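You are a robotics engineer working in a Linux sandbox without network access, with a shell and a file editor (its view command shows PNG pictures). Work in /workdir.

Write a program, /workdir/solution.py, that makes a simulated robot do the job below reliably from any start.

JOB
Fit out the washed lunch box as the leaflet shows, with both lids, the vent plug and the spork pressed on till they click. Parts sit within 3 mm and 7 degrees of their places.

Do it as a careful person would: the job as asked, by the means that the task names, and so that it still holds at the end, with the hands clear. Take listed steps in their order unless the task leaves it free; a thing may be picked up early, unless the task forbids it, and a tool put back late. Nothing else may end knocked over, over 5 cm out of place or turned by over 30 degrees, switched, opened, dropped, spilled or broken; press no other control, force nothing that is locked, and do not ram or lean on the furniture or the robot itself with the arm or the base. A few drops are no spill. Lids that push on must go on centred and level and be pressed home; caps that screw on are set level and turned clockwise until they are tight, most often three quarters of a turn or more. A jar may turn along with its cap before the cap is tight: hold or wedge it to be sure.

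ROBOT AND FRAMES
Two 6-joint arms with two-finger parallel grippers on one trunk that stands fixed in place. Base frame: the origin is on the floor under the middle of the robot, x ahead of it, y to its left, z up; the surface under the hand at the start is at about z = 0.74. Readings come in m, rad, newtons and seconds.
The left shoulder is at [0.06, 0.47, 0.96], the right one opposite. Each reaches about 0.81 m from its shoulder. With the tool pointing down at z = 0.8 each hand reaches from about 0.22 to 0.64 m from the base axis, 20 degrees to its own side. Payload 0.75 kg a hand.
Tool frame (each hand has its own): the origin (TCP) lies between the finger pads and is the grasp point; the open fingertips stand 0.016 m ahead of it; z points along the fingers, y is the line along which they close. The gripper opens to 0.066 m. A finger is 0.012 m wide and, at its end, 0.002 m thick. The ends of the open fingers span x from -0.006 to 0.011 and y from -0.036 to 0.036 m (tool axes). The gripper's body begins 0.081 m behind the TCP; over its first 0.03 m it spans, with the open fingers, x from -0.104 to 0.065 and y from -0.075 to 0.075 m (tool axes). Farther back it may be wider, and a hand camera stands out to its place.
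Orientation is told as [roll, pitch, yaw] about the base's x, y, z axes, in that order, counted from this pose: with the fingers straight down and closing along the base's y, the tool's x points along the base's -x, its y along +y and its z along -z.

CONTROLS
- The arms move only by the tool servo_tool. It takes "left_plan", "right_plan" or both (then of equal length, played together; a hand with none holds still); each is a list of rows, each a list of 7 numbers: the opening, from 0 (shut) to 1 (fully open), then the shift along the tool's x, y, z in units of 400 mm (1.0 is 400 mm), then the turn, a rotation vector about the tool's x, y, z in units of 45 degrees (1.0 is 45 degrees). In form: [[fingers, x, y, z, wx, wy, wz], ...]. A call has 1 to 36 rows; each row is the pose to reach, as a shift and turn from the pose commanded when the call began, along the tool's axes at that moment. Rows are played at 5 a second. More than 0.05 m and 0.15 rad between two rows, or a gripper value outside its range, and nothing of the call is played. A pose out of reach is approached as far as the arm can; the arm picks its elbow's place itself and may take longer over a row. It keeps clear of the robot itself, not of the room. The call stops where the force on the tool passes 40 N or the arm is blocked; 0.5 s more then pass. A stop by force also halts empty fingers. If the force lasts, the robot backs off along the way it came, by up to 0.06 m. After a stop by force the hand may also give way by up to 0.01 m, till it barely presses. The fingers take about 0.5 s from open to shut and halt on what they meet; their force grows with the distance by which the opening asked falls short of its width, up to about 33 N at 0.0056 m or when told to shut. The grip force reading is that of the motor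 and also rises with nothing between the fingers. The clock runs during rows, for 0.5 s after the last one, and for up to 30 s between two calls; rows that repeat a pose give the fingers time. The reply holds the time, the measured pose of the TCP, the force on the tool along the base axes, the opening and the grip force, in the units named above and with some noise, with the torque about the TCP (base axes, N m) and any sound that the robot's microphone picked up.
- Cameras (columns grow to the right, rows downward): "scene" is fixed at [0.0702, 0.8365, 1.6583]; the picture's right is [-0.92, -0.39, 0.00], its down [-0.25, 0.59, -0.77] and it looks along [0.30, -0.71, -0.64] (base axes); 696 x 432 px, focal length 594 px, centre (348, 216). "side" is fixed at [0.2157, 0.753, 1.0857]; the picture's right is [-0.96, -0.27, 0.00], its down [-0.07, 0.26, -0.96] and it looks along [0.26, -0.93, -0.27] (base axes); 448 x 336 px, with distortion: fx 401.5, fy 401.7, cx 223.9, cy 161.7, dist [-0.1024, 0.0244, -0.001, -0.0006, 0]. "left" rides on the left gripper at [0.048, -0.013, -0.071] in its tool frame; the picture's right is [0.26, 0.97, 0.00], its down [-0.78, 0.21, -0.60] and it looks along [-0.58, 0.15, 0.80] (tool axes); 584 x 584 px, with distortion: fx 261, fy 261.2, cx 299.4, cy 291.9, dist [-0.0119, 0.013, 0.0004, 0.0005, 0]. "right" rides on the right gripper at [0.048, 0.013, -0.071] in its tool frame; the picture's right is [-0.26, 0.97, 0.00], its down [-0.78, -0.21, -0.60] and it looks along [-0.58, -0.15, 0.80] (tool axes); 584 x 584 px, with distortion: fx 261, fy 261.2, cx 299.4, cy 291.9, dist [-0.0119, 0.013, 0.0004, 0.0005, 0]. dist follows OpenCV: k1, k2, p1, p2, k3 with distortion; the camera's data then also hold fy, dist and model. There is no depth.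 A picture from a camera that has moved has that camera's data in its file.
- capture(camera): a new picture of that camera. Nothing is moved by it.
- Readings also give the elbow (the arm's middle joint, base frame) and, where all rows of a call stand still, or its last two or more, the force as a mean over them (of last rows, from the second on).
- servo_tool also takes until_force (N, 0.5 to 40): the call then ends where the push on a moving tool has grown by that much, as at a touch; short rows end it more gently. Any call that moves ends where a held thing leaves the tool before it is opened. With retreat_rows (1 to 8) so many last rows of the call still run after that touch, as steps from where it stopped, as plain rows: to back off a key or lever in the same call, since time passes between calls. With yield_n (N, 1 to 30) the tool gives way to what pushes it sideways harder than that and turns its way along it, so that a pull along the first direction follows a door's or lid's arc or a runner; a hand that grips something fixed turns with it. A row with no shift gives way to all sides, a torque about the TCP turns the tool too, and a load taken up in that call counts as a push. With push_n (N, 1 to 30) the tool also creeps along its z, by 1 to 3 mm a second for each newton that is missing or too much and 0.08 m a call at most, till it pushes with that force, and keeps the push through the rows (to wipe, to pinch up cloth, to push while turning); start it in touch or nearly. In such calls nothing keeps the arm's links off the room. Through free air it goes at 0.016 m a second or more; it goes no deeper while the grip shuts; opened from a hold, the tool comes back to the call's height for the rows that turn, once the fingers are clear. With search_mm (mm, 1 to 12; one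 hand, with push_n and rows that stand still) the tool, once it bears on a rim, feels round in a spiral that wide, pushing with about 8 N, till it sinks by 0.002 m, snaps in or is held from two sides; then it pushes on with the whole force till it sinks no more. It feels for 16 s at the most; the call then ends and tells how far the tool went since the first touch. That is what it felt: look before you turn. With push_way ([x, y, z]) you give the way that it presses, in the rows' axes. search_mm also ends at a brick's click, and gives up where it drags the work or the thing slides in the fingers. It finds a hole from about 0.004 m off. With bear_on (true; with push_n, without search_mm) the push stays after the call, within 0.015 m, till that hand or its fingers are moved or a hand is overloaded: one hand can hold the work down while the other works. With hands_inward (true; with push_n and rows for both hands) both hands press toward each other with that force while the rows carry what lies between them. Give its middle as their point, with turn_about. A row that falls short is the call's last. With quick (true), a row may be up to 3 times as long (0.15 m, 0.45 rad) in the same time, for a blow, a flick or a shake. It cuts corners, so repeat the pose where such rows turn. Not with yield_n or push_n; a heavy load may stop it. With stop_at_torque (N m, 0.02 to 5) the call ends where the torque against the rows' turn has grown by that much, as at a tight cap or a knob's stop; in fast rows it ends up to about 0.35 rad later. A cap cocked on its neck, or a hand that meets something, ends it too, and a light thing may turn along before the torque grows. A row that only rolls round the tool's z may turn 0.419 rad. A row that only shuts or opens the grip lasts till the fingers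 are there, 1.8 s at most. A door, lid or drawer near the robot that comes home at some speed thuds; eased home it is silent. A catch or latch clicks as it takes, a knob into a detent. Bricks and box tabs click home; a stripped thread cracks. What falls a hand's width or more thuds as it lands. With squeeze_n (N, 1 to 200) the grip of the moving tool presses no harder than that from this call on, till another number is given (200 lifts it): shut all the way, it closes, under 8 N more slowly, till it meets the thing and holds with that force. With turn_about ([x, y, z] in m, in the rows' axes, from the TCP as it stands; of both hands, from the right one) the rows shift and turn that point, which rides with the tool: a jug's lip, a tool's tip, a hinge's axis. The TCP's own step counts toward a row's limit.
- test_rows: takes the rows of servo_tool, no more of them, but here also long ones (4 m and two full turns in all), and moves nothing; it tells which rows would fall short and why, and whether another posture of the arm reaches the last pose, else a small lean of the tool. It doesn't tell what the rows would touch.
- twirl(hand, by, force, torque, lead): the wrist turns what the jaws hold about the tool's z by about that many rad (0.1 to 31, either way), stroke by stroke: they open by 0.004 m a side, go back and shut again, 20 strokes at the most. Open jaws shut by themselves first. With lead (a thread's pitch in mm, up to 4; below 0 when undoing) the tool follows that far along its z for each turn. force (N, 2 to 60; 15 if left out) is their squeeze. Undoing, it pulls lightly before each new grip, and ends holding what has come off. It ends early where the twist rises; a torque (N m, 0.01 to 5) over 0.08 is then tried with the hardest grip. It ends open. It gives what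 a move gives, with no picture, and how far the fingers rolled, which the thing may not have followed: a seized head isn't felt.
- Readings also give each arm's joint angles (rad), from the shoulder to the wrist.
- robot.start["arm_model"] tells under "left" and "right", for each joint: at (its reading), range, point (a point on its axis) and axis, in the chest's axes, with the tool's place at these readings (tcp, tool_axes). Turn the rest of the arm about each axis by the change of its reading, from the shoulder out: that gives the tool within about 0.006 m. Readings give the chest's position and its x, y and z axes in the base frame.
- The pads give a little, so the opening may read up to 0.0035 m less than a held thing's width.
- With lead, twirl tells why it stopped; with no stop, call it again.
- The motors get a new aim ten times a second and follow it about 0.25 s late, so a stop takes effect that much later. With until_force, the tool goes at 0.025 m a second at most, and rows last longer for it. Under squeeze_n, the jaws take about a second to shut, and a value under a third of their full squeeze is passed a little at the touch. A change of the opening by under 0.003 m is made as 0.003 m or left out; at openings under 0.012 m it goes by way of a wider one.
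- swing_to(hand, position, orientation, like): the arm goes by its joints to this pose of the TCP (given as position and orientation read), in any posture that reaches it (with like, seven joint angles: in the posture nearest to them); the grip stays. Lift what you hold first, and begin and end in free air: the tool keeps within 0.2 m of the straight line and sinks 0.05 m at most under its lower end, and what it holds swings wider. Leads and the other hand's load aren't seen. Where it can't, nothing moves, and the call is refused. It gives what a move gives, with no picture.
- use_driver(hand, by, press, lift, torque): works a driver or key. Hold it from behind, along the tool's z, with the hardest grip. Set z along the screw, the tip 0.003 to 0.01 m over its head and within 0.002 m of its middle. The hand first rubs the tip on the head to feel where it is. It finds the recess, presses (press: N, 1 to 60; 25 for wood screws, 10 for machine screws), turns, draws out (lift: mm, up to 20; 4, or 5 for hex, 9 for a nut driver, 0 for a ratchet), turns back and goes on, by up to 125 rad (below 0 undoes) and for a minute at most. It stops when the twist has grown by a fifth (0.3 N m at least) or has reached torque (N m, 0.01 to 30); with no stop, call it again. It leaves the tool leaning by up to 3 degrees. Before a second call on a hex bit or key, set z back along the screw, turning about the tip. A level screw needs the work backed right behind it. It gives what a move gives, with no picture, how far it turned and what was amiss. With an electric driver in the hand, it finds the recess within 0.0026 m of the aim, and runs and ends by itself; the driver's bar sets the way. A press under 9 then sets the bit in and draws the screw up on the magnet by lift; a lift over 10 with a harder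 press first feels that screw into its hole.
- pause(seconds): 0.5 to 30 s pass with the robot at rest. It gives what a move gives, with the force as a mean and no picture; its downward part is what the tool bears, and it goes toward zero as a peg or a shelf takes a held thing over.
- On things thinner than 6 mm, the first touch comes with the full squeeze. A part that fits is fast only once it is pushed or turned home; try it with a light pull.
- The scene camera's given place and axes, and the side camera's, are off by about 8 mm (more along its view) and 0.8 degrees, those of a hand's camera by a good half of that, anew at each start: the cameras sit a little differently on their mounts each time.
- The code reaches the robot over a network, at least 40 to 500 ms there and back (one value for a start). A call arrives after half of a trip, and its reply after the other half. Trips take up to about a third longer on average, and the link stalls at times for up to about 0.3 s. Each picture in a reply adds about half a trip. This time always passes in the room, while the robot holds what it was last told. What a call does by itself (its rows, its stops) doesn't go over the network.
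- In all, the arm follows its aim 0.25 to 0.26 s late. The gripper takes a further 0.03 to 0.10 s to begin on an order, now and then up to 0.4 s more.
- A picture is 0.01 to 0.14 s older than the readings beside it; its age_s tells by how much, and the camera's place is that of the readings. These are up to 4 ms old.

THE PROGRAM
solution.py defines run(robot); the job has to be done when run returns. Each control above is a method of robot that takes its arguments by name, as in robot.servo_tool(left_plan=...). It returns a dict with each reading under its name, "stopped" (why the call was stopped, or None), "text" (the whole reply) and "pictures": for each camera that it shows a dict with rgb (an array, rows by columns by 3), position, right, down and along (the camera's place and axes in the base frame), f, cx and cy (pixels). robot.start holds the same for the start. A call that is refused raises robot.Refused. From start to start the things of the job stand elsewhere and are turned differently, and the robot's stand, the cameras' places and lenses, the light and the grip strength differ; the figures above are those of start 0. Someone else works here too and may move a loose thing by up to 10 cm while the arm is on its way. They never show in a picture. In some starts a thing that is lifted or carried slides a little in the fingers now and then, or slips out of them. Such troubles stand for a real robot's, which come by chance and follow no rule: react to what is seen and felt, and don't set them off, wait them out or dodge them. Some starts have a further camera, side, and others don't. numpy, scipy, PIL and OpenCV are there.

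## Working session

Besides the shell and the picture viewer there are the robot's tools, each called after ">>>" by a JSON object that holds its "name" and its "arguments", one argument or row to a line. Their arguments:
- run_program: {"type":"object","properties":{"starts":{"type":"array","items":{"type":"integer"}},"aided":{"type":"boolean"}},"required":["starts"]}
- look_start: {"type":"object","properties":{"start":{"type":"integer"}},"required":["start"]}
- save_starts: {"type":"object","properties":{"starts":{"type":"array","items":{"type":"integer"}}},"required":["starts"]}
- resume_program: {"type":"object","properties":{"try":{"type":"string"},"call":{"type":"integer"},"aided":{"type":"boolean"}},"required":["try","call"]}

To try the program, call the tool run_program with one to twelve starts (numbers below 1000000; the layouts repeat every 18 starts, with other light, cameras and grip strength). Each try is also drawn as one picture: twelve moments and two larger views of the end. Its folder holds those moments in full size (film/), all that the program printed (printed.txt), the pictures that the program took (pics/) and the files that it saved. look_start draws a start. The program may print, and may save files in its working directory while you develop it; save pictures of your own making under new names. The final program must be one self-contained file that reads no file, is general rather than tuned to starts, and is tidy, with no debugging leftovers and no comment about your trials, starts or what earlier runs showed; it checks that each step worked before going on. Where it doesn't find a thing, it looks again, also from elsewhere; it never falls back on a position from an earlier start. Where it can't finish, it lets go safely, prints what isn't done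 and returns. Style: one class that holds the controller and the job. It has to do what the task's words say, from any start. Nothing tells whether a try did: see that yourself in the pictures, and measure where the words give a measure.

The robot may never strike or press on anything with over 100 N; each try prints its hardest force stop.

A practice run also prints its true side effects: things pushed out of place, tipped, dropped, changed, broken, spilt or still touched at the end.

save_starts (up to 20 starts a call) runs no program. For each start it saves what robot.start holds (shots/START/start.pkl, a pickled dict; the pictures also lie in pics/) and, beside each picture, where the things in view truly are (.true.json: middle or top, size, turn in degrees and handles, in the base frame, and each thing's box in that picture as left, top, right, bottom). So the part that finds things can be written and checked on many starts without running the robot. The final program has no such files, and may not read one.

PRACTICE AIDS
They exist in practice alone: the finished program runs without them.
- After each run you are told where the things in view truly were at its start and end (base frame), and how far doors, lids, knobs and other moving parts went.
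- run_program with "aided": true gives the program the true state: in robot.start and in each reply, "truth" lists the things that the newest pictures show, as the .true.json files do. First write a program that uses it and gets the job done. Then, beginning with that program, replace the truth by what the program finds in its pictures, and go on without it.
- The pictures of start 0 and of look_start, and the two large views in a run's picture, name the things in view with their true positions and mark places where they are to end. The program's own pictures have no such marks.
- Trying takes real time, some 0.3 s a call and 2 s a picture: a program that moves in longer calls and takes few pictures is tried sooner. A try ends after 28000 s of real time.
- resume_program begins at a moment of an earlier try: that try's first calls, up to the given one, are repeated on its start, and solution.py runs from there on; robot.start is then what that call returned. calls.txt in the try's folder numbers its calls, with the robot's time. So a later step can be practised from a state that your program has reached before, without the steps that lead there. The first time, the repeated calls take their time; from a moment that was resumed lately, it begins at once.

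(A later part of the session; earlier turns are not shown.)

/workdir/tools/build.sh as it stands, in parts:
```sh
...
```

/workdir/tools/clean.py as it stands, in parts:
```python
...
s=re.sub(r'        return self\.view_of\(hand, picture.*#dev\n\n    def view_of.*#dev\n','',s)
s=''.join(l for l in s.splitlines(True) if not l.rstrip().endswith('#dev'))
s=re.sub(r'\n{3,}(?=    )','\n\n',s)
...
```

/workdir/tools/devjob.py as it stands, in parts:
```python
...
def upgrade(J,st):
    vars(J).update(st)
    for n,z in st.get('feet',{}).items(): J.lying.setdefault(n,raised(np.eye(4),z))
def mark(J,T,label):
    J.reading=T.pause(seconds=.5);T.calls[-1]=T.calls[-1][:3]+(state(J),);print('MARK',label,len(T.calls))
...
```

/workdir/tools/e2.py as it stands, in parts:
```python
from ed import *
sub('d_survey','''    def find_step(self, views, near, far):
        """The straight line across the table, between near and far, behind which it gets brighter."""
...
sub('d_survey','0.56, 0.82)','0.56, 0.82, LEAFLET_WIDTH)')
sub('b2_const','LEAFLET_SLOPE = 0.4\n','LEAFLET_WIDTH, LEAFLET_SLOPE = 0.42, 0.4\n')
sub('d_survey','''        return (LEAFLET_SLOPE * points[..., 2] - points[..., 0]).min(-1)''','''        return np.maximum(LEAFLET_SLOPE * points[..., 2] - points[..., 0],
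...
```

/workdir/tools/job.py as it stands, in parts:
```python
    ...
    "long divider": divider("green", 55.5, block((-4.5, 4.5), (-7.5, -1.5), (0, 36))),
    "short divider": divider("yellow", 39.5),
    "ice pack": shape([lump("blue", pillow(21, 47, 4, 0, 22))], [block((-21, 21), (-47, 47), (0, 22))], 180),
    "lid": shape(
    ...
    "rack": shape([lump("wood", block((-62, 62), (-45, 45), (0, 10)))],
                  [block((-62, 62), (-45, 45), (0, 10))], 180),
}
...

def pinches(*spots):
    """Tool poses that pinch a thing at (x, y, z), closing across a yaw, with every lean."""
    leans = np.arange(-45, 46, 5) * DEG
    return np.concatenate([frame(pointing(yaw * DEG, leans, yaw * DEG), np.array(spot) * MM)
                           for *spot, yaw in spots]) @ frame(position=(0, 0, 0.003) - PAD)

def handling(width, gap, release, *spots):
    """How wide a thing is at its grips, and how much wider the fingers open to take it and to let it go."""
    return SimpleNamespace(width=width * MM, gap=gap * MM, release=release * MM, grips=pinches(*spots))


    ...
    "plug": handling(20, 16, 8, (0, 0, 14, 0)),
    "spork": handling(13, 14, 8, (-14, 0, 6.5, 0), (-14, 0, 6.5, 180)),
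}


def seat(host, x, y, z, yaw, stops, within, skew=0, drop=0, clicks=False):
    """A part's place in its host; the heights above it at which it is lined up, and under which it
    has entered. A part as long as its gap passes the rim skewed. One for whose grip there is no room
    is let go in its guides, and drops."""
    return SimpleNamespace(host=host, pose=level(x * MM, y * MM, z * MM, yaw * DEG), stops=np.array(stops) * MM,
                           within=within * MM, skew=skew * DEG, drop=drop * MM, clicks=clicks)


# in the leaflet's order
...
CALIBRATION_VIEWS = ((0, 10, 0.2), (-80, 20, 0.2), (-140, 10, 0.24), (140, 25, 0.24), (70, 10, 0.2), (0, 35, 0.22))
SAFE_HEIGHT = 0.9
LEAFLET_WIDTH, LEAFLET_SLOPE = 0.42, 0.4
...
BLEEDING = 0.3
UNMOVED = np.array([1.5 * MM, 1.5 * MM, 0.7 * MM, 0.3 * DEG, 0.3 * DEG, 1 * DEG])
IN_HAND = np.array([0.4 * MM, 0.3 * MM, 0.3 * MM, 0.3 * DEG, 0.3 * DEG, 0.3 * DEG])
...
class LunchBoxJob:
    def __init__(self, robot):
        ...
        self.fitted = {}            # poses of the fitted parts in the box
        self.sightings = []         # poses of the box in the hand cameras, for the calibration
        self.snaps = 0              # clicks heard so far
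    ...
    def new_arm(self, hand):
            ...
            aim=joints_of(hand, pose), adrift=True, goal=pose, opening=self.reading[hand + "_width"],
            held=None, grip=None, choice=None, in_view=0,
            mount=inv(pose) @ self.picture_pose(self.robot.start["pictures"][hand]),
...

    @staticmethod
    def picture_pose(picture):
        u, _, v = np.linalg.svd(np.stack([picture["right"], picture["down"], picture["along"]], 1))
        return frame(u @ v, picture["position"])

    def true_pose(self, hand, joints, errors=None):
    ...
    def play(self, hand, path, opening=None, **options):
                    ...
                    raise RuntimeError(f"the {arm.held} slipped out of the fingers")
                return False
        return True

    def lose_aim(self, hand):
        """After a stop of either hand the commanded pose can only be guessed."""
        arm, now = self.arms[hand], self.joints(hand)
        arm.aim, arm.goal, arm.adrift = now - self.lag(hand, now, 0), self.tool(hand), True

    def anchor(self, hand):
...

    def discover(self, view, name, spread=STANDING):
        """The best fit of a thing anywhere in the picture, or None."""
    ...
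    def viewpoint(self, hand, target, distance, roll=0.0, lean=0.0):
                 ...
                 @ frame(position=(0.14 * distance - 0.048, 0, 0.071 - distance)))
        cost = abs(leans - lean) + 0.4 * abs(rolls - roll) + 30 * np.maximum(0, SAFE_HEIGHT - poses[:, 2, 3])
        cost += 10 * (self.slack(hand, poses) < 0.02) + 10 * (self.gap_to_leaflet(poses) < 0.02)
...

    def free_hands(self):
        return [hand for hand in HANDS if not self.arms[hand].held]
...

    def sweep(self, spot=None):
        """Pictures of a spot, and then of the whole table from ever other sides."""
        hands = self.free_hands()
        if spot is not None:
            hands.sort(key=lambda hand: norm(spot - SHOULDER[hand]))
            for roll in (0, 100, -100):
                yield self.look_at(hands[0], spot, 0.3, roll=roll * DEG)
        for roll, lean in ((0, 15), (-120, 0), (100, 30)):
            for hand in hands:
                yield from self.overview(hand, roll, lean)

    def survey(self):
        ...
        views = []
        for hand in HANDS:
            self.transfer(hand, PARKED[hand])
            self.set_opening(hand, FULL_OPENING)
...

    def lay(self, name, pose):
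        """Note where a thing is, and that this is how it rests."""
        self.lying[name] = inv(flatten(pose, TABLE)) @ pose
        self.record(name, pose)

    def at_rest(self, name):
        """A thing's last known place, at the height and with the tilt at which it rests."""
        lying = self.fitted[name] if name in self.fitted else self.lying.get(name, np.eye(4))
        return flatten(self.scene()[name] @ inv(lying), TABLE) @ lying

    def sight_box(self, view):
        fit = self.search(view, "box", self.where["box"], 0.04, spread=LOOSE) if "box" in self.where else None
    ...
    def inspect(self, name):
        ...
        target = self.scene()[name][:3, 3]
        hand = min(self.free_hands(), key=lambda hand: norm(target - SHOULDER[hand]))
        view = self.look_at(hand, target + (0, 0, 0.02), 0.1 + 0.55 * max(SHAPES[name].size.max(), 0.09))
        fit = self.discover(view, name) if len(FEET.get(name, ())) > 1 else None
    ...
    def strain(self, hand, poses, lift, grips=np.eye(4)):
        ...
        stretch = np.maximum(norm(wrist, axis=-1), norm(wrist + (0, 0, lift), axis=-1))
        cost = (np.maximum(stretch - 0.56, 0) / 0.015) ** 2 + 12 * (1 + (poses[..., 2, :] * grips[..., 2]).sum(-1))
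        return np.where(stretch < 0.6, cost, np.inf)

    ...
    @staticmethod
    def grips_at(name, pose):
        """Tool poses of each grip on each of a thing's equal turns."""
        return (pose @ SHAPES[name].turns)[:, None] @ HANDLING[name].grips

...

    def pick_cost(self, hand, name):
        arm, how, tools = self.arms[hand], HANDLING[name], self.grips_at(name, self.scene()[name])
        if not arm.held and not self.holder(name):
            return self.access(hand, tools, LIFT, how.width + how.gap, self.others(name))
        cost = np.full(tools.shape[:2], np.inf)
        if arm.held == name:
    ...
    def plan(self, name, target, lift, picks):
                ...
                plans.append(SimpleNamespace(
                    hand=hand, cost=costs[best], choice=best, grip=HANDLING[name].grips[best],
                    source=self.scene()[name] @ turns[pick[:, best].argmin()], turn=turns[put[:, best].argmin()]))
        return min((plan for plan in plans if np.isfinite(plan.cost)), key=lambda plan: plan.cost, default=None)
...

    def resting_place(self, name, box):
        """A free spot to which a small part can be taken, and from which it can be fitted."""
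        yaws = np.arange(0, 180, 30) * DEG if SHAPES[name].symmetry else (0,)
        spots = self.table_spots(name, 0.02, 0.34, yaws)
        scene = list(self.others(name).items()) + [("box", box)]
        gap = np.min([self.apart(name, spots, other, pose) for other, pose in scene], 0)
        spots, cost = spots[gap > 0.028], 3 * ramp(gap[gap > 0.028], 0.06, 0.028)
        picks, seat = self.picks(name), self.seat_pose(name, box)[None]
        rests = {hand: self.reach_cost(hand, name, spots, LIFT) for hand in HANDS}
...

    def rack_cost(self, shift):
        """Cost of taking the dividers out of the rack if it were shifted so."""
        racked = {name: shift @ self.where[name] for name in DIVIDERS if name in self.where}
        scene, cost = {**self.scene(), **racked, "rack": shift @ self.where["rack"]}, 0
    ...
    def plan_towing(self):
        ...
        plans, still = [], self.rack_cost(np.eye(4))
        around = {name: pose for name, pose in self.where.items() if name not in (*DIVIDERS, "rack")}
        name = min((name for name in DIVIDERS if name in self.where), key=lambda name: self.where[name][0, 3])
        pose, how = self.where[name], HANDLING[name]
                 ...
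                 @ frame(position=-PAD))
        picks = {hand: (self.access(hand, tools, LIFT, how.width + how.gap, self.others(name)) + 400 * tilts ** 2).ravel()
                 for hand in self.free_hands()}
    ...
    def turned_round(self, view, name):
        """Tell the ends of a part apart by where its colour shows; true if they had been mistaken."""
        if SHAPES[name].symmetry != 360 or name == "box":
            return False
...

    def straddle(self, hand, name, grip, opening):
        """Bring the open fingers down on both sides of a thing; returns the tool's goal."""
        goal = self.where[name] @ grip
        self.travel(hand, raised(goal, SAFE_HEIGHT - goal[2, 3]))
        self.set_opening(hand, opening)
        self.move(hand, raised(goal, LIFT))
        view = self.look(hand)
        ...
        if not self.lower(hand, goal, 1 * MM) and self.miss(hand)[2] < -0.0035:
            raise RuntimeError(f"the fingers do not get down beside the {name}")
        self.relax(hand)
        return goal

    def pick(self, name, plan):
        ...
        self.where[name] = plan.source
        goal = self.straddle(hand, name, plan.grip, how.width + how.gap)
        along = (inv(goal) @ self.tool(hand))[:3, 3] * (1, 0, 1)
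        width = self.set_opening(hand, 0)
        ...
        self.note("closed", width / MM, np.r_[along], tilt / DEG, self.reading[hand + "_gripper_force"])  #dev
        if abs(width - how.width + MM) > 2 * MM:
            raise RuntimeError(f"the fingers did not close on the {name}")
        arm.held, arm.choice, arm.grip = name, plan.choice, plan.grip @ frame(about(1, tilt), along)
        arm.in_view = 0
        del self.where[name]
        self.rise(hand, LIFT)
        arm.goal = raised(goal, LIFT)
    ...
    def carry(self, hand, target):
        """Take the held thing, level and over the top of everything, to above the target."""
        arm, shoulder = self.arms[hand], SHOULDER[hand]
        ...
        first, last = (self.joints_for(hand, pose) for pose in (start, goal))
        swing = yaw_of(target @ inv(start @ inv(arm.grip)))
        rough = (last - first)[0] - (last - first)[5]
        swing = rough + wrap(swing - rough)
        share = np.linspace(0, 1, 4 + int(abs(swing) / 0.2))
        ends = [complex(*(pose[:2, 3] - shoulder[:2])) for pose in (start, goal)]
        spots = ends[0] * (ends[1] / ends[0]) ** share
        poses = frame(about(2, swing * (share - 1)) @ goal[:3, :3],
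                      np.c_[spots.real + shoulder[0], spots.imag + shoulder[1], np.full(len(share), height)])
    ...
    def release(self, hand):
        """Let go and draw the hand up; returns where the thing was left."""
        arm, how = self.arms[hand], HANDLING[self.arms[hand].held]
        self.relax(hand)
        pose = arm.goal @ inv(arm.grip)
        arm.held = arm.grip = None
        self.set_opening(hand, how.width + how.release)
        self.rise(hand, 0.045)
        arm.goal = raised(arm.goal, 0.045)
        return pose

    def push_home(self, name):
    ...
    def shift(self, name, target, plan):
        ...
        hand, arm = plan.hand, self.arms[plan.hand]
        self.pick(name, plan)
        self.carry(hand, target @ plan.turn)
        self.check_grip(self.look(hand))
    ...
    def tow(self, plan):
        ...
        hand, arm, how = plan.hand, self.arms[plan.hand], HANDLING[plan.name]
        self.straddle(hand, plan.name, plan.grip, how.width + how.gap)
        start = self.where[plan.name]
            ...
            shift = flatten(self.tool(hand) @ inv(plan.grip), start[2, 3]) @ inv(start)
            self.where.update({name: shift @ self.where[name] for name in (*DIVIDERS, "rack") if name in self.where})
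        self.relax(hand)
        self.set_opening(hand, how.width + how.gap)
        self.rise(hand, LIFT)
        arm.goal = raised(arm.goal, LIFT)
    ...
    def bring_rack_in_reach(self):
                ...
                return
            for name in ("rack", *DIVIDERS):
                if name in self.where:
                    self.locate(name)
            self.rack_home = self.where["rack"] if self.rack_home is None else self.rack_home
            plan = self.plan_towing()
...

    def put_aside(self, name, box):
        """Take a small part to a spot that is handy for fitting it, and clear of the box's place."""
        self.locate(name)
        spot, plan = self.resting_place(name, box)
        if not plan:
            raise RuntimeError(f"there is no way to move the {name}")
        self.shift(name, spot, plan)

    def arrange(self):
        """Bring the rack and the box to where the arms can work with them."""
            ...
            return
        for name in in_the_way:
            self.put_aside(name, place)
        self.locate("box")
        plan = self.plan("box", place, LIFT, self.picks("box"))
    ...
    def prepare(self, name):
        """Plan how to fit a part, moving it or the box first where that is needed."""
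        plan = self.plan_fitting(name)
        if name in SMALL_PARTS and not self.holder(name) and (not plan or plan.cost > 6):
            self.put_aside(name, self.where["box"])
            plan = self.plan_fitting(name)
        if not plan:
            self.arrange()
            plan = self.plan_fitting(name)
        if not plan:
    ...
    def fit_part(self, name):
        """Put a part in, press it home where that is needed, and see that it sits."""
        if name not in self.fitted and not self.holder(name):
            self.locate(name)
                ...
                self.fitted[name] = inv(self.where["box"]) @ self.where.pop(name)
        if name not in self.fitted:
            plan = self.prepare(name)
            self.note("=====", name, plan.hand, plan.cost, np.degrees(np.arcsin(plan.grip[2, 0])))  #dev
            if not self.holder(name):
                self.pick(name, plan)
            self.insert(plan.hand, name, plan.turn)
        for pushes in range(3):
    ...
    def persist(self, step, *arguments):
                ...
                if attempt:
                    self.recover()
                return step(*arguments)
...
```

```bash
cd /workdir/tools; cat show.py; python - <<'E'
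from devjob import *
D=load('029');print([i+1 for i in shots(D) if i>150])
E
```

```text
"""show.py RUN call[:name,name] ... : pictures with fits redone"""
from devjob import *
D=load(sys.argv[1]);ims=[];sc=float(sys.argv[2])
for a in sys.argv[3:]:
    i,_,names=a.partition(':');i=str(min(k+1 for k in shots(D) if k+1>=int(i)));J,v,tr=viewat(D,int(i)-1);fits=[];J.robot=SimpleNamespace(calls=[0]*int(i))
    f0=J.fit_pieces
    for a in J.arms.values(): a.in_view=getattr(a,"in_view",50)
    def spy(*a,**k): fits.append(f0(*a,**k));return fits[-1]
    J.fit_pieces=spy;keep=[]
    for n in filter(None,names.replace('_',' ').split(',')):
        fits.clear();J.check_grip(v) if n=='g' else J.track(v,n);keep.append(max(fits,key=lambda f:f.count))
    im=pic(J,v,fits=keep,sc=sc,crop=(0,0,584,500));cv2.putText(im,i,(4,20),0,.7,(0,255,255),2);ims.append(im)
mont(ims,'../view/a.png',3 if len(ims)!=4 else 2)
[152, 156, 165, 170, 172, 174, 176, 180, 184, 199, 204, 206, 208, 210, 213, 217, 226, 231, 233, 235, 237, 240, 244, 254, 259, 261, 263, 265, 269, 273, 291, 296, 298, 300, 302, 305, 309, 320, 325, 327, 329, 331, 334, 338]
```

```bash
cd /workdir/tools; python show.py 029 0.85 233 235 237 261 263 265 327 329 331
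```

```text
(no output)
```

View /workdir/view/a.png

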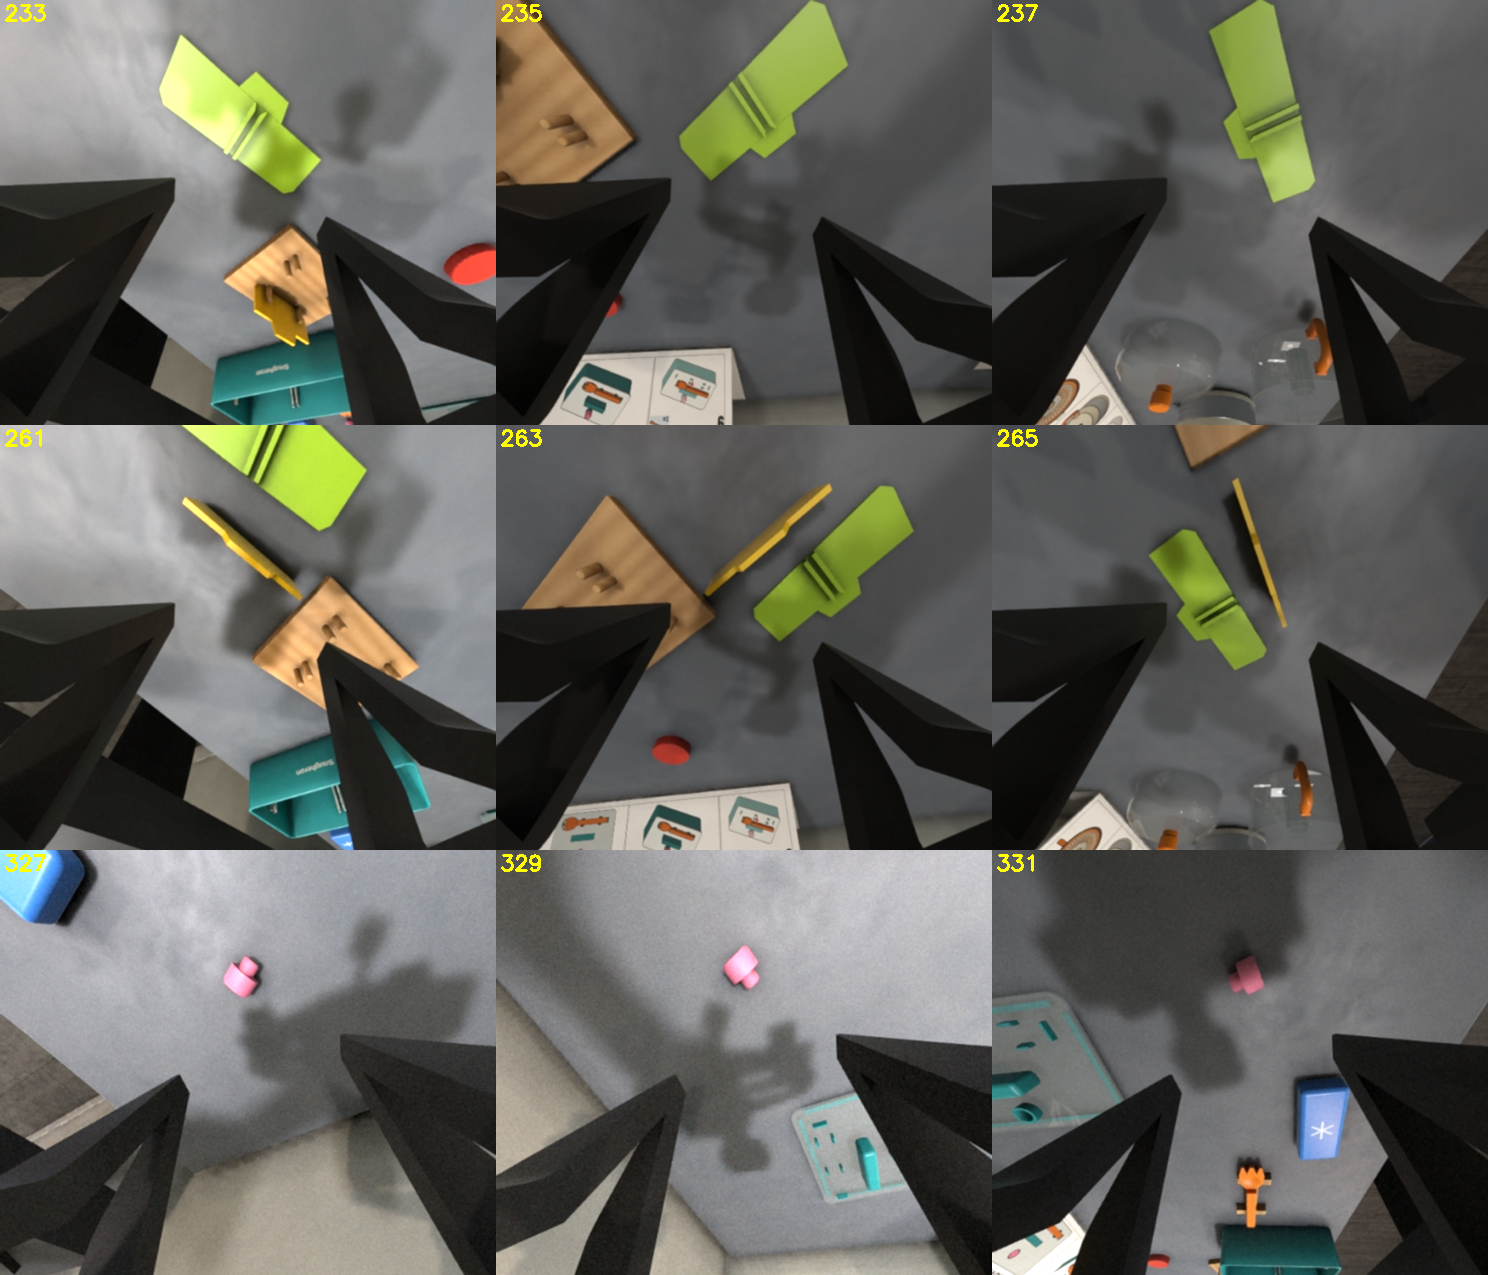

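```bash
cd /workdir/tools; cp -r ../src ../src_ctx8; cat > t37.py <<'E'
from devjob import *
D=load('029');Js=[viewat(D,i-1) for i in (261,263,235)]
J=Js[0][0];views=[];poses=[]
for Jk,v,tr in Js:
    P=tpose(tr,'rack')
    G=Jk.where['box']@inv(tpose(D['calls'][268][2]['truth'],'box') if tpose(D['calls'][268][2]['truth'],'box') is not None else Jk.where['box'])
    f=Jk.search(v,'rack',Jk.where['rack'],.02);print(f.support,f.count);views.append(v);poses.append(f.pose)
ims=[ortho(J,[views[k]],[poses[k]],(0,0,z),(1,0,0),(0,1,0),(-65,65),(-48,48),res=4,gain=1.4) for k in (0,1) for z in (10,24,30)]
mont(ims,'../view/a.png',3)
E
python t37.py
```

```text
0.9781021897810219 134
0.9733333333333334 146
0.9809523809523809 103
```

View /workdir/view/a.png

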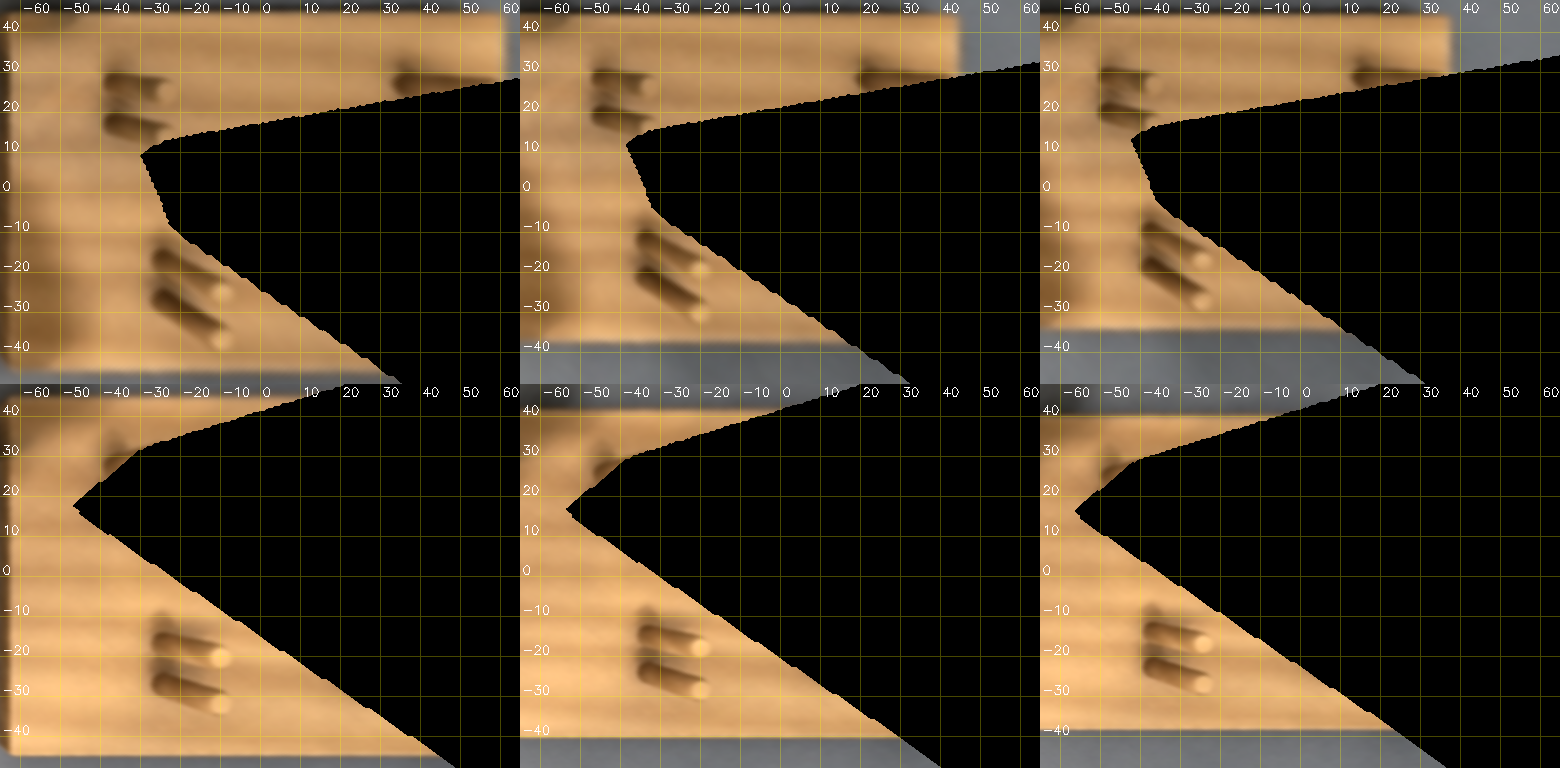

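```bash
cd /workdir/tools; cat > e9.py <<'E'
from ed import *
# ---- shapes
sub('b_shapes','''                  [block((-62, 62), (-45, 45), (0, 10))], 180),''','''                  [block((-62, 62), (-45, 45), (0, 10))], 180,
                  glass=[block((x - 9, x + 9), (y - 8, y + 8), (10, 30)) for x in (-30, 30) for y in (-22, 22)]),''')
sub('b_shapes','''def pinches(*spots):
    """Tool poses that pinch a thing at (x, y, z), closing across a yaw, with every lean."""
    leans = np.arange(-45, 46, 5) * DEG
''','''def pinches(*spots, most=45):
    """Tool poses that pinch a thing at (x, y, z), closing across a yaw, with every lean up to the most."""
    leans = np.arange(-most, most + 1, 5) * DEG
''')
sub('b_shapes','''def handling(width, gap, release, *spots):
    """How wide a thing is at its grips, and how much wider the fingers open to take it and to let it go."""
    return SimpleNamespace(width=width * MM, gap=gap * MM, release=release * MM, grips=pinches(*spots))
''','''def handling(width, gap, release, *spots, most=45):
    """How wide a thing is at its grips, and how much wider the fingers open to take it and to let it go."""
    return SimpleNamespace(width=width * MM, gap=gap * MM, release=release * MM, sink=0,
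                           grips=pinches(*spots, most=most))


def by_the_tab():
    """Grips on the ends of a divider's tab, with the fingertips flush with its far face; they sink on
    till they touch what it lies on."""
    how = handling(31.5, 16, 8, (0, 0, 42.5, 90), (0, 0, 42.5, 270), most=110)
    how.grips, how.sink = how.grips[abs(how.grips[:, 1, 2]) > 0.55], 5 * MM
    across, along = how.grips[:, 1, 0], how.grips[:, 1, 2]
    how.grips[:, 1, 3] -= np.sign(along) * (5 * abs(across) + 3 * abs(along) - 1.5) * MM
    return how
''')
sub('b_shapes','''    "spork": handling(13, 14, 8, (-14, 0, 6.5, 0), (-14, 0, 6.5, 180)),
}
''','''    "spork": handling(13, 14, 8, (-14, 0, 6.5, 0), (-14, 0, 6.5, 180)),
}
# for the parts that can fall over
RIGHTING = {"long divider": by_the_tab(), "short divider": by_the_tab(),
            "plug": handling(20, 16, 8, (0, 0, 13, 90), most=145)}


def resting(name, tilt):
    """A part tipped about its x axis, with its middle over the origin and its lowest point at that height."""
    corners = apply(frame(about(0, tilt)), np.vstack([piece.points for piece in SHAPES[name].pieces]))
    return frame(about(0, tilt), (0, -(corners[:, 1].max() + corners[:, 1].min()) / 2, -corners[:, 2].min()))
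''')
sub('b2_const','SAFE_HEIGHT = 0.9','STUDY_VIEWS = ((-0.08, 0), (0.08, 0), (0, 30))\nSAFE_HEIGHT = 0.9')
sub('b2_const','UNMOVED =','ASKEW = np.array([4 * MM, 4 * MM, 4 * MM, 8 * DEG, 8 * DEG, 8 * DEG])\nUNMOVED =')
# ---- core
sub('c_core','''        self.sightings = []  ''','''        self.handled = set()        # things that have been in the fingers, and so may have fallen
        self.handling = dict(HANDLING)
        self.sightings = []  ''')
sub('c_core','held=None, grip=None, choice=None, in_view=0,','held=None, grip=None, source=None, in_view=0,')
sub('c_core','''                return False
        return True

    def lose_aim''','''                return False
            if "out of reach" in self.reading["text"]:
                self.note("SHORT")  #dev
                self.lose_aim(hand)
                return False
        return True

    def lose_aim''')
sub('c_core','"""After a stop of either hand the commanded pose can only be guessed."""','"""After a stop of either hand, or a row that fell short, the commanded pose can only be guessed."""')
# ---- survey
fn('d_survey','discover','''
    def patches(self, view, name, height):
        """Where the patches of a thing's colour and size would lie at this height, the largest first."""
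        piece = SHAPES[name].pieces[0]
        mask = np.uint8(self.colour_map(view, piece.colour) > 0.5) & (1 - view.fingers)
        _, _, stats, middles = cv2.connectedComponentsWithStats(
            cv2.morphologyEx(mask, cv2.MORPH_CLOSE, np.ones((3, 3), np.uint8)))
        spots = self.ground(view, middles, height)
        scale = view.focal[0] / norm(spots - self.camera(view)[:3, 3], axis=1)
        extent = stats[:, 2:4].max(1) / scale / norm(np.ptp(piece.points, axis=0))
        likely = ((extent > 0.3) & (extent < 1.7) & (stats[:, 4] > 25)
                  & (spots[:, :2] > WORKSPACE[0]).all(1) & (spots[:, :2] < WORKSPACE[1]).all(1))
        return spots[sorted(np.flatnonzero(likely[1:]) + 1, key=lambda k: -stats[k, 4])[:6]]

    def discover(self, view, name, spread=STANDING):
        """The best fit of an upright thing anywhere in the picture, or None."""
        model, found = SHAPES[name], []
        middle = model.pieces[0].points.mean(0)
        for foot in (self.fitted[name][2, 3],) if name in self.fitted else FEET.get(name, (0,)):
            for x, y, _ in self.patches(view, name, TABLE + foot + middle[2]):
                for flip in (0, np.pi) if model.symmetry == 360 else (0,):
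                    pose = level(x, y, TABLE + foot, flip) @ frame(position=-middle * (1, 1, 0))
                    yaws = np.arange(-90, 90, 10) * DEG if model.symmetry else (0,)
                    fit = self.search(view, name, pose, 0.01 + 0.25 * model.size.max(), yaws, spread)
                    if self.credible(name, fit) and self.stands_free(view, name, fit.pose):
                        fit.upright = flatten(fit.pose, TABLE + foot)
                        found.append(fit)
        return max(found, key=lambda fit: fit.merit, default=None)
''')
sub('d_survey','30 * np.maximum(0, SAFE_HEIGHT - poses[:, 2, 3])','30 * np.maximum(0, SAFE_HEIGHT - 0.04 - poses[:, 2, 3])')
fn('d_survey','free_hands','''
    @staticmethod
    def nearer_hand(spot):
        return min(HANDS, key=lambda hand: norm(spot - SHOULDER[hand]))
''')
fn('d_survey','sweep','''
    def sweep(self, spot=None):
        """Pictures of a spot, and then of the whole table from ever other sides."""
        if spot is not None:
            for roll in (0, 100, -100):
                yield self.look_at(self.nearer_hand(spot), spot, 0.3, roll=roll * DEG)
        for roll, lean in ((0, 15), (-120, 0), (100, 30)):
            for hand in HANDS:
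                yield from self.overview(hand, roll, lean)
''')
fn('d_survey','lay','''
    def lay(self, name, pose):
        """Note where a thing is, and that this is how it rests."""
        self.lying[name] = inv(flatten(pose, TABLE)) @ pose
        self.record(name, pose)
        if name in RIGHTING:
            self.handling[name] = (RIGHTING if lean_of(pose) > 25 * DEG else HANDLING)[name]

    def has_fallen(self, name):
        return self.handling[name] is RIGHTING.get(name)
''')
sub('d_survey','''        hand = min(self.free_hands(), key=lambda hand: norm(target - SHOULDER[hand]))
        view = self.look_at(hand, target + (0, 0, 0.02), 0.1 + 0.55 * max(SHAPES[name].size.max(), 0.09))''','''        view = self.look_at(self.nearer_hand(target), target + (0, 0, 0.02),
                            0.1 + 0.55 * max(SHAPES[name].size.max(), 0.09))''')
fn('d_survey','locate','''
    def triangulate(self, views, name, spot):
        """Where the rays through the patches of a thing's colour near this spot meet, or None."""
        across, eyes = [], []
        for view in views:
            spots, eye = self.patches(view, name, spot[2]), self.camera(view)[:3, 3]
            for near in spots[norm(spots - spot, axis=1) < 0.07][:1]:
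                across.append(np.eye(3) - np.outer(near - eye, near - eye) / norm(near - eye) ** 2)
                eyes.append(across[-1] @ eye)
        return np.linalg.solve(sum(across), sum(eyes)) if len(eyes) > 1 else None

    @staticmethod
    def settled(name, pose):
        """A measured pose, made exact where the part rests squarely on the table or on the rack."""
        model = SHAPES[name]
        points = np.vstack([piece.points for piece in model.pieces])
        middle = frame(position=(0, 0, model.size[2] / 2))
        if not model.symmetry:
            pose = pose @ frame(about(2, -np.arctan2(pose[2, 0], pose[2, 1])))
        tipped = frame(about(0, np.round(np.arctan2(pose[2, 1], pose[2, 2]) * 2 / np.pi) * np.pi / 2))
        carrier = pose @ middle @ inv(tipped)
        if lean_of(carrier) < (3.5 if model.symmetry else 14) * DEG:
            pose = flatten(carrier) @ tipped @ inv(middle)
        gaps = TABLE + np.array([0, *FEET.get(name, ())]) - apply(pose, points)[:, 2].min()
        gap = min(gaps, key=abs)
        return raised(pose, gap) if gap > -3 * MM else pose

    def study(self, name, spot):
        """Look from three sides how a part lies that may have fallen over; tells whether it is there."""
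        hand = self.nearer_hand(spot)
        aside = np.cross(spot - SHOULDER[hand], (0, 0, 1))
        views = [self.look_at(hand, spot + shift * aside / norm(aside), 0.18, lean=lean * DEG)
                 for shift, lean in STUDY_VIEWS]
        return self.judge(name, spot, views)  #dev

    def judge(self, name, spot, views):  #dev
        centre = self.triangulate(views, name, spot)
        if centre is None:
            return False
        middle = frame(position=(0, 0, SHAPES[name].size[2] * 0.45))
        tilts = np.arange(0, 360 if SHAPES[name].symmetry == 360 else 181, 30) * DEG
        guesses = frame(about(2, np.arange(0, 360, 15) * DEG) @ about(0, tilts)[:, None], centre) @ inv(middle)
        scores = sum(np.array([[self.slide_over(view, name, guess, 0.006)[0] for guess in row] for row in guesses])
                     for view in views)
        poses, fits = guesses[np.arange(len(tilts)), scores.argmax(1)], []
        for spread, reaches in ((ASKEW, (8, 4, 2.5)), (ASKEW / 2, (4, 2.5)), (ASKEW / 6, (2.5,))):
            for view in views:
                fits.append([self.fit(view, name, pose, spread, pivot=flatten(pose @ middle), reaches=reaches)
                             for pose in poses])
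                poses = [fit.pose for fit in fits[-1]]
        last = np.array(fits[-len(views):]).T
        rests = [self.settled(name, pose) for pose in poses]
        merits = [sum(fit.merit for fit in each) * (1 - 20 * abs(pose - rest)[2, 3])
                  for each, pose, rest in zip(last, poses, rests)]
        best = np.argmax(merits)
        self.verdicts = [(round(m), round(lean_of(p) / DEG), round(lean_of(r) / DEG), np.round(p[2, 3] / MM - 740, 1), [round(f.support, 2) for f in each]) for m, p, r, each in sorted(zip(merits, poses, rests, last), key=lambda e: -e[0])]  #dev
        self.note("study", name, centre, self.verdicts[:4])  #dev
        if sum(self.credible(name, fit) for fit in last[best]) < 2:
            return False
        self.lay(name, rests[best])
        return self.has_fallen(name) or self.inspect(name)

    def locate(self, name):
        """Make sure where a thing is; search for it if it is not where it was last seen."""
        last, wary = self.scene().get(name), name in RIGHTING and name in self.handled
        if last is not None and not wary and self.inspect(name):
            return
        studied = []
        for view in self.sweep(None if last is None else last[:3, 3]):
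            fit = None if wary else self.discover(view, name)
            if fit:
                self.lay(name, fit.upright)
                if self.inspect(name):
                    return
            for spot in self.patches(view, name, TABLE + 0.015) if wary else ():
                if self.stands_free(view, name, frame(position=spot)) and all(norm(spot - old) > 0.02 for old in studied):
                    studied.append(spot)
                    if self.study(name, spot):
                        return
        self.handled.add(name)
        raise RuntimeError(f"the {name} is not to be found")
''')
# ---- plan
sub('e_plan','''        cost = (np.maximum(stretch - 0.56, 0) / 0.015) ** 2 + 12 * (1 + (poses[..., 2, :] * grips[..., 2]).sum(-1))
        return np.where(stretch < 0.6, cost, np.inf)''','''        slant, down = ((poses[..., 2, :] * grips[..., axis]).sum(-1) for axis in (1, 2))
        cost = (np.maximum(stretch - 0.56, 0) / 0.015) ** 2 + 12 * (1 + down) + 200 * slant ** 2
        return np.where((stretch < 0.6) & (down < -0.55) & (abs(slant) < 0.45), cost, np.inf)''')
sub('e_plan','+ 400 * tilts ** 2','+ 200 * tilts ** 2')
fn('e_plan','grips_at','''
    def grips_at(self, name, pose):
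        """Tool poses of each grip on each of a thing's equal turns."""
        return (pose @ SHAPES[name].turns)[:, None] @ self.handling[name].grips
''')
fn('e_plan','holder','')
fn('e_plan','pick_cost','''
    def pick_cost(self, hand, name):
        how = self.handling[name]
        return self.access(hand, self.grips_at(name, self.where[name]), LIFT, how.width + how.gap, self.others(name))
''')
sub('e_plan','HANDLING[','self.handling[',0)
sub('e_plan','cost=costs[best], choice=best, grip=','cost=costs[best], grip=')
sub('e_plan','source=self.scene()[name] @','source=self.where[name] @')
sub('e_plan','self.free_hands()','HANDS',0)
sub('e_plan','''    def resting_place(self, name, box):
        """A free spot to which a small part can be taken, and from which it can be fitted."""
        yaws = np.arange(0, 180, 30) * DEG if SHAPES[name].symmetry else (0,)
        spots = self.table_spots(name, 0.02, 0.34, yaws)
        scene = list(self.others(name).items()) + [("box", box)]
        gap = np.min([self.apart(name, spots, other, pose) for other, pose in scene], 0)
        spots, cost = spots[gap > 0.028], 3 * ramp(gap[gap > 0.028], 0.06, 0.028)
''','''    def free_spots(self, name, box, span):
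        """Poses on the table, turned by up to the span, that are clear of everything, and how cramped they are."""
        spots = self.table_spots(name, 0.02, 0.34, np.arange(0, span or 1, 30) * DEG)
        scene = list(self.others(name).items()) + [("box", box)]
        gap = np.min([self.apart(name, spots, other, pose) for other, pose in scene], 0)
        return spots[gap > 0.028], 3 * ramp(gap[gap > 0.028], 0.06, 0.028)

    def resting_place(self, name, box):
        """A free spot to which a small part can be taken, and from which it can be fitted."""
        spots, cost = self.free_spots(name, box, SHAPES[name].symmetry)
''')
sub('e_plan','''    def rack_cost(self, shift):''','''    def prospect(self, name, spot):
        """Cost of going on with a part from this spot: of fitting it, or of taking it to stand it up."""
        future = copy(self)
        future.where, future.lying, future.handling = dict(self.where), dict(self.lying), dict(self.handling)
        future.lay(name, spot)
        if future.has_fallen(name):
            from_the_top = future.handling[name].grips[:, 2, 2] < -0.6
            return min(pick[:, from_the_top].min() for pick in future.picks(name).values())
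        plan = future.plan_fitting(name)
        return min(plan.cost, 20) if plan else 20

    def righting_place(self, name, box):
        """A free spot on which a fallen part can be stood up, or else be laid handily for that."""
        picks = self.picks(name)
        for tilts in ((0,), (90, -90) if SHAPES[name].symmetry == 360 else (90,)):
            spots, cost = self.free_spots(name, box, 360 if tilts[0] else SHAPES[name].symmetry)
            spots = np.concatenate([spots @ resting(name, tilt * DEG) for tilt in tilts])
            cost = np.tile(cost, len(tilts)) + 10 * np.maximum(0.34 - spots[:, 0, 3], 0)
            reach = np.min([(picks[hand].min(0) + self.reach_cost(hand, name, spots, LIFT)).min(1) for hand in HANDS], 0)
            order = np.argsort(cost + reach)[:np.isfinite(reach).sum()]
            options = []
            for index in order[np.unique(np.geomspace(1, len(order), 120).astype(int)) - 1] if len(order) else ():
                plan = self.plan(name, spots[index], LIFT, picks)
                total = cost[index] + plan.cost + self.prospect(name, spots[index]) if plan else np.inf
                if np.isfinite(total):
                    options.append((total, spots[index], plan))
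            if options:
                return min(options, key=lambda option: option[0])[1:]
        return None, None

    def racked(self):
        return [name for name in DIVIDERS if name in self.where and name not in self.handled]

    def rack_cost(self, shift):''')
sub('e_plan','for name in DIVIDERS if name in self.where}','for name in self.racked()}')
sub('e_plan','if name not in (*DIVIDERS, "rack")}','if name not in (*self.racked(), "rack")}')
sub('e_plan','name = min((name for name in DIVIDERS if name in self.where), key=','name = min(self.racked(), key=')
# ---- hand
sub('f_hand','HANDLING[','self.handling[',0)
sub('f_hand','self.free_hands()','HANDS',0)
sub('f_hand','''if SHAPES[name].symmetry != 360 or name == "box":''','''if SHAPES[name].symmetry != 360 or name == "box" or self.has_fallen(name):''')
sub('f_hand','''    def straddle(self, hand, name, grip, opening):
        """Bring the open fingers down on both sides of a thing; returns the tool's goal."""
        goal = self.where[name] @ grip''','''    def straddle(self, hand, name, grip):
        """Bring the open fingers down on both sides of a thing; returns the tool's goal."""
        goal, how = self.where[name] @ grip, self.handling[name]''')
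sub('f_hand','self.set_opening(hand, opening)\n        self.move(hand, raised(goal, LIFT))','self.set_opening(hand, how.width + how.gap)\n        self.move(hand, raised(goal, LIFT))')
sub('f_hand','''            raise RuntimeError(f"the fingers do not get down beside the {name}")
''','''            raise RuntimeError(f"the fingers do not get down beside the {name}")
        if how.sink:
            self.lower(hand, raised(goal, -how.sink), 3 * MM, 0.002)
''')
sub('f_hand','''        goal = self.straddle(hand, name, plan.grip, how.width + how.gap)
''','''        self.handled.add(name)
        goal = self.straddle(hand, name, plan.grip)
''')
sub('f_hand','> 2 * MM:\n            raise RuntimeError(f"the fingers did not close','> 2 * MM + how.sink / 3:\n            raise RuntimeError(f"the fingers did not close')
sub('f_hand','''        arm.held, arm.choice, arm.grip = name, plan.choice, plan.grip @ frame(about(1, tilt), along)
        arm.in_view = 0
        del self.where[name]
''','''        arm.held, arm.grip = name, plan.grip @ frame(about(1, tilt), along)
        arm.source, arm.in_view = self.where.pop(name), 0
''')
sub('f_hand','"""Take the held thing, level and over the top of everything, to above the target."""','"""Take the held thing over the top of everything to above the target, turning it on the way."""')
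sub('f_hand','''        swing = yaw_of(target @ inv(start @ inv(arm.grip)))
''','''        swing = yaw_of(goal[:, 1:]) - yaw_of(start[:, 1:])
        tilt = turn_of(about(2, swing) @ start[:3, :3] @ goal[:3, :3].T)
''')
sub('f_hand','share = np.linspace(0, 1, 4 + int(abs(swing) / 0.2))','share = np.linspace(0, 1, 4 + int(max(abs(swing), norm(tilt)) / 0.2))')
sub('f_hand','poses = frame(about(2, swing * (share - 1)) @ goal[:3, :3],','poses = frame(about(2, swing * (share - 1)) @ turn(np.outer(1 - share, tilt)) @ goal[:3, :3],')
fn('f_hand','shift','''
    def set_down(self, hand, target):
        """Lower the held thing from above the target till it rests, and let it go."""
        name, goal = self.arms[hand].held, target @ self.arms[hand].grip
        self.approach(hand, raised(goal, 0.008), 2 * MM)
        self.lower(hand, raised(goal, -0.008), 4 * MM, 0.003)
        self.lay(name, flatten(self.release(hand) @ inv(target), 0) @ target)

    def shift(self, name, target, plan):
        """Take a thing to another place on the table, and see where it has come to rest."""
        self.pick(name, plan)
        self.carry(plan.hand, target @ plan.turn)
        self.check_grip(self.look(plan.hand))
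        self.set_down(plan.hand, target @ plan.turn)
        if name in RIGHTING or not self.track(self.look(plan.hand), name):
            self.locate(name)
''')
sub('f_hand','self.straddle(hand, plan.name, plan.grip, how.width + how.gap)','self.straddle(hand, plan.name, plan.grip)')
sub('f_hand','for name in (*DIVIDERS, "rack") if name in self.where})','for name in (*self.racked(), "rack")})')
# ---- job
sub('g_job','''            for name in ("rack", *DIVIDERS):
                if name in self.where:
                    self.locate(name)
''','''            for name in ("rack", *self.racked()):
                self.locate(name)
''')
fn('g_job','put_aside','''
    def put_aside(self, name, box):
        """Take a part to a spot that is handy for going on with it, and clear of the box's place."""
        spot, plan = (self.righting_place if self.has_fallen(name) else self.resting_place)(name, box)
        if not plan:
            raise RuntimeError(f"there is no way to move the {name}")
        self.note("===== aside", name, plan.hand, plan.cost, spot[:3, 3], lean_of(spot) / DEG, lean_of(plan.grip) / DEG)  #dev
        self.shift(name, spot, plan)
''')
sub('g_job','''        for name in in_the_way:
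''','''        for name in in_the_way:
            self.locate(name)
''')
sub('g_job','''        """Plan how to fit a part, moving it or the box first where that is needed."""
        plan = self.plan_fitting(name)
        if name in SMALL_PARTS and not self.holder(name) and (not plan or plan.cost > 6):''','''        """Plan how to fit a part, standing it up and moving it or the box first where that is needed."""
        for _ in range(3):
            if self.has_fallen(name):
                self.put_aside(name, self.where["box"])
        if self.has_fallen(name):
            raise RuntimeError(f"the {name} does not stay upright")
        plan = self.plan_fitting(name)
        if name in SMALL_PARTS and (not plan or plan.cost > 6):''')
sub('g_job','''            self.put_aside(name, self.where["box"])
            plan = self.plan_fitting(name)
''','''            self.put_aside(name, self.where["box"])
            if self.has_fallen(name):
                raise RuntimeError(f"the {name} has fallen over")
            plan = self.plan_fitting(name)
''')
sub('g_job','if name not in self.fitted and not self.holder(name):','if name not in self.fitted:')
sub('g_job','''            if not self.holder(name):
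                self.pick(name, plan)
''','''            self.pick(name, plan)
''')
fn('g_job','recover','''
    def let_go(self):
        """After a setback, draw the hands up, and put back what is still held."""
        for hand, arm in self.arms.items():
            if arm.held and not self.holds(hand):
                name, arm.held = arm.held, None
                self.lay(name, flatten(self.tool(hand) @ inv(arm.grip), TABLE))
            if not arm.held:
                self.set_opening(hand, min(self.reading[hand + "_width"] + 0.01, FULL_OPENING))
            if self.tool(hand)[2, 3] < SAFE_HEIGHT - 0.04:
                self.rise(hand, 0.04)
                arm.goal = self.tool(hand)
            if arm.held:
                self.carry(hand, arm.source)
                self.set_down(hand, arm.source)
''')
sub('g_job','''                    self.recover()
''','''                    self.let_go()
                    self.locate(self.beacon())
''')
sub('g_job','''        for hand in HANDS:
            self.transfer(hand, PARKED[hand])''','''        self.withdraw()

    def withdraw(self):
        """Get both hands empty and clear of the table."""
        for _ in range(3):
            try:
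                self.let_go()
                for hand in HANDS:
                    self.transfer(hand, PARKED[hand])
                return
            except (RuntimeError, self.robot.Refused) as setback:
                print(f"Setback: {setback}")''')
E
PYTHONPATH=. python e9.py && sh build.sh && python -c "import job" && grep -n "holder\|free_hands\|choice" job.py
python - <<'E'
import re
s=open('/workdir/tools/devjob.py').read()
s=s.replace("""    vars(J).update(st)
""","""    vars(J).update(st)
    J.handling={n:(RIGHTING if h.sink or len(h.grips)>len(HANDLING[n].grips) else HANDLING)[n] for n,h in J.handling.items()}
""")
open('/workdir/tools/devjob.py','w').write(s)
s=open('/workdir/tools/clean.py').read()
s=s.replace("s=''.join(l for","s=re.sub(r'        return self\\.judge\\(.*#dev\\n\\n    def judge.*#dev\\n','',s)\ns=''.join(l for")
open('/workdir/tools/clean.py','w').write(s)
E
cat > t38.py <<'E'
from devjob import *
D=load('029')
for name,calls in (('long divider',(233,235,237)),('short divider',(261,263,265)),('plug',(327,329,331))):
    R=[viewat(D,i-1) for i in calls];J=R[-1][0];J.robot=SimpleNamespace(calls=[]);J.inspect=lambda n:True
    t=[t for t in R[0][2] if t['name']==TN.get(name,name)][0];print(t);t0=time.time()
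    spot=J.patches(R[0][1],name,.755)[0]
    print(J.judge(name,spot,[r[1] for r in R]),time.time()-t0);print(J.where[name].round(3).tolist())
E
python t38.py
```

```text
{'name': 'long divider', 'centre': [0.458, 0.286, 0.744], 'size': [0.111, 0.009, 0.048], 'yaw': -62.0, 'tilt': 90, 'foot_top_z': [0.74, 0.749]}
[0] study long divider [455.7 280.2 704.3] [(538, 90, 90, np.float64(1.3), [0.92, 0.96, 0.93]), (538, 90, 90, np.float64(1.3), [0.92, 0.96, 0.93]), (538, 90, 90, np.float64(1.3), [0.92, 0.96, 0.93]), (457, 90, 90, np.float64(1.3), [0.88, 0.96, 0.91])]
True 4.683177947998047
[[0.471, 0.0, 0.882, 0.433], [-0.882, 0.0, 0.471, 0.277], [0.0, -1.0, 0.0, 0.741], [0.0, 0.0, 0.0, 1.0]]
{'name': 'short divider', 'centre': [0.417, 0.246, 0.764], 'size': [0.079, 0.003, 0.048], 'yaw': -70.0, 'tilt': 0, 'foot_top_z': [0.74, 0.788]}
[0] study short divider [415.3 247.4 750.5] [(431, 0, 0, np.float64(0.7), [0.98, 0.99, 0.99]), (431, 0, 0, np.float64(0.7), [0.98, 0.99, 0.99]), (219, 179, 180, np.float64(36.7), [0.73, 0.69, 0.89]), (217, 179, 180, np.float64(36.7), [0.73, 0.7, 0.89])]
True 2.6882429122924805
[[0.354, 0.935, 0.0, 0.414], [-0.935, 0.354, 0.0, 0.248], [0.0, 0.0, 1.0, 0.74], [0.0, 0.0, 0.0, 1.0]]
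{'name': 'vent plug', 'centre': [0.424, -0.466, 0.75], 'size': [0.02, 0.02, 0.02], 'yaw': 115.0, 'tilt': 90, 'foot_top_z': [0.737, 0.763]}
[0] study plug [ 421.9 -463.8  749.9] [(120, 88, 90, np.float64(10.4), [0.88, 0.87, 0.92]), (119, 88, 90, np.float64(10.5), [0.88, 0.85, 0.92]), (118, 88, 90, np.float64(10.5), [0.87, 0.85, 0.92]), (109, 98, 90, np.float64(11.3), [0.78, 0.85, 0.94])]
True 2.0172476768493652
[[0.428, 0.0, -0.904, 0.433], [-0.904, 0.0, -0.428, -0.459], [0.0, 1.0, 0.0, 0.75], [0.0, 0.0, 0.0, 1.0]]
```

```bash
cd /workdir/tools; cat > e9.py <<'E'
from ed import *
sub('f_hand','''        self.lay(name, flatten(self.release(hand) @ inv(target), 0) @ target)
''','''        self.release(hand)
        self.lay(name, target)
''')
sub('f_hand','"""Let go and draw the hand up; returns where the thing was left."""','"""Let go and draw the hand up."""')
sub('f_hand','''        pose = arm.goal @ inv(arm.grip)
        arm.held = arm.grip = None''','''        arm.held = arm.grip = None''')
sub('f_hand','''        arm.goal = raised(arm.goal, 0.045)
        return pose
''','''        arm.goal = raised(arm.goal, 0.045)
''')
sub('d_survey','np.round(p[2, 3] / MM - 740, 1)','round(p[2, 3] / MM - 740)')
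E
PYTHONPATH=. python e9.py; sh build.sh; cat > ../solution.py <<'E'
import sys; sys.path.insert(0,'/workdir/tools')
from devjob import *
def body(J,T):
    J.arms['right'].adrift=True;J.lose_aim('right');J.where.pop('pot',None)
    for n in ('pot lid','long divider','short divider','ice pack','plug'):
        J.lay(n,flatten(T.true(n),TABLE));J.handled.add(n)
    for n in ('plug','long divider'):
        try:
            J.locate(n);print(tinfo(T,n));mark(J,T,'seen '+n);t0=time.time()
            for _ in range(3):
                if J.has_fallen(n): J.put_aside(n,J.where['box']);print(tinfo(T,n))
        except RuntimeError as e: print('Setback',e);J.let_go()
        mark(J,T,n)
def run(robot): full(robot,('029_start13',332),body)
E
```

```text
(no output)
```

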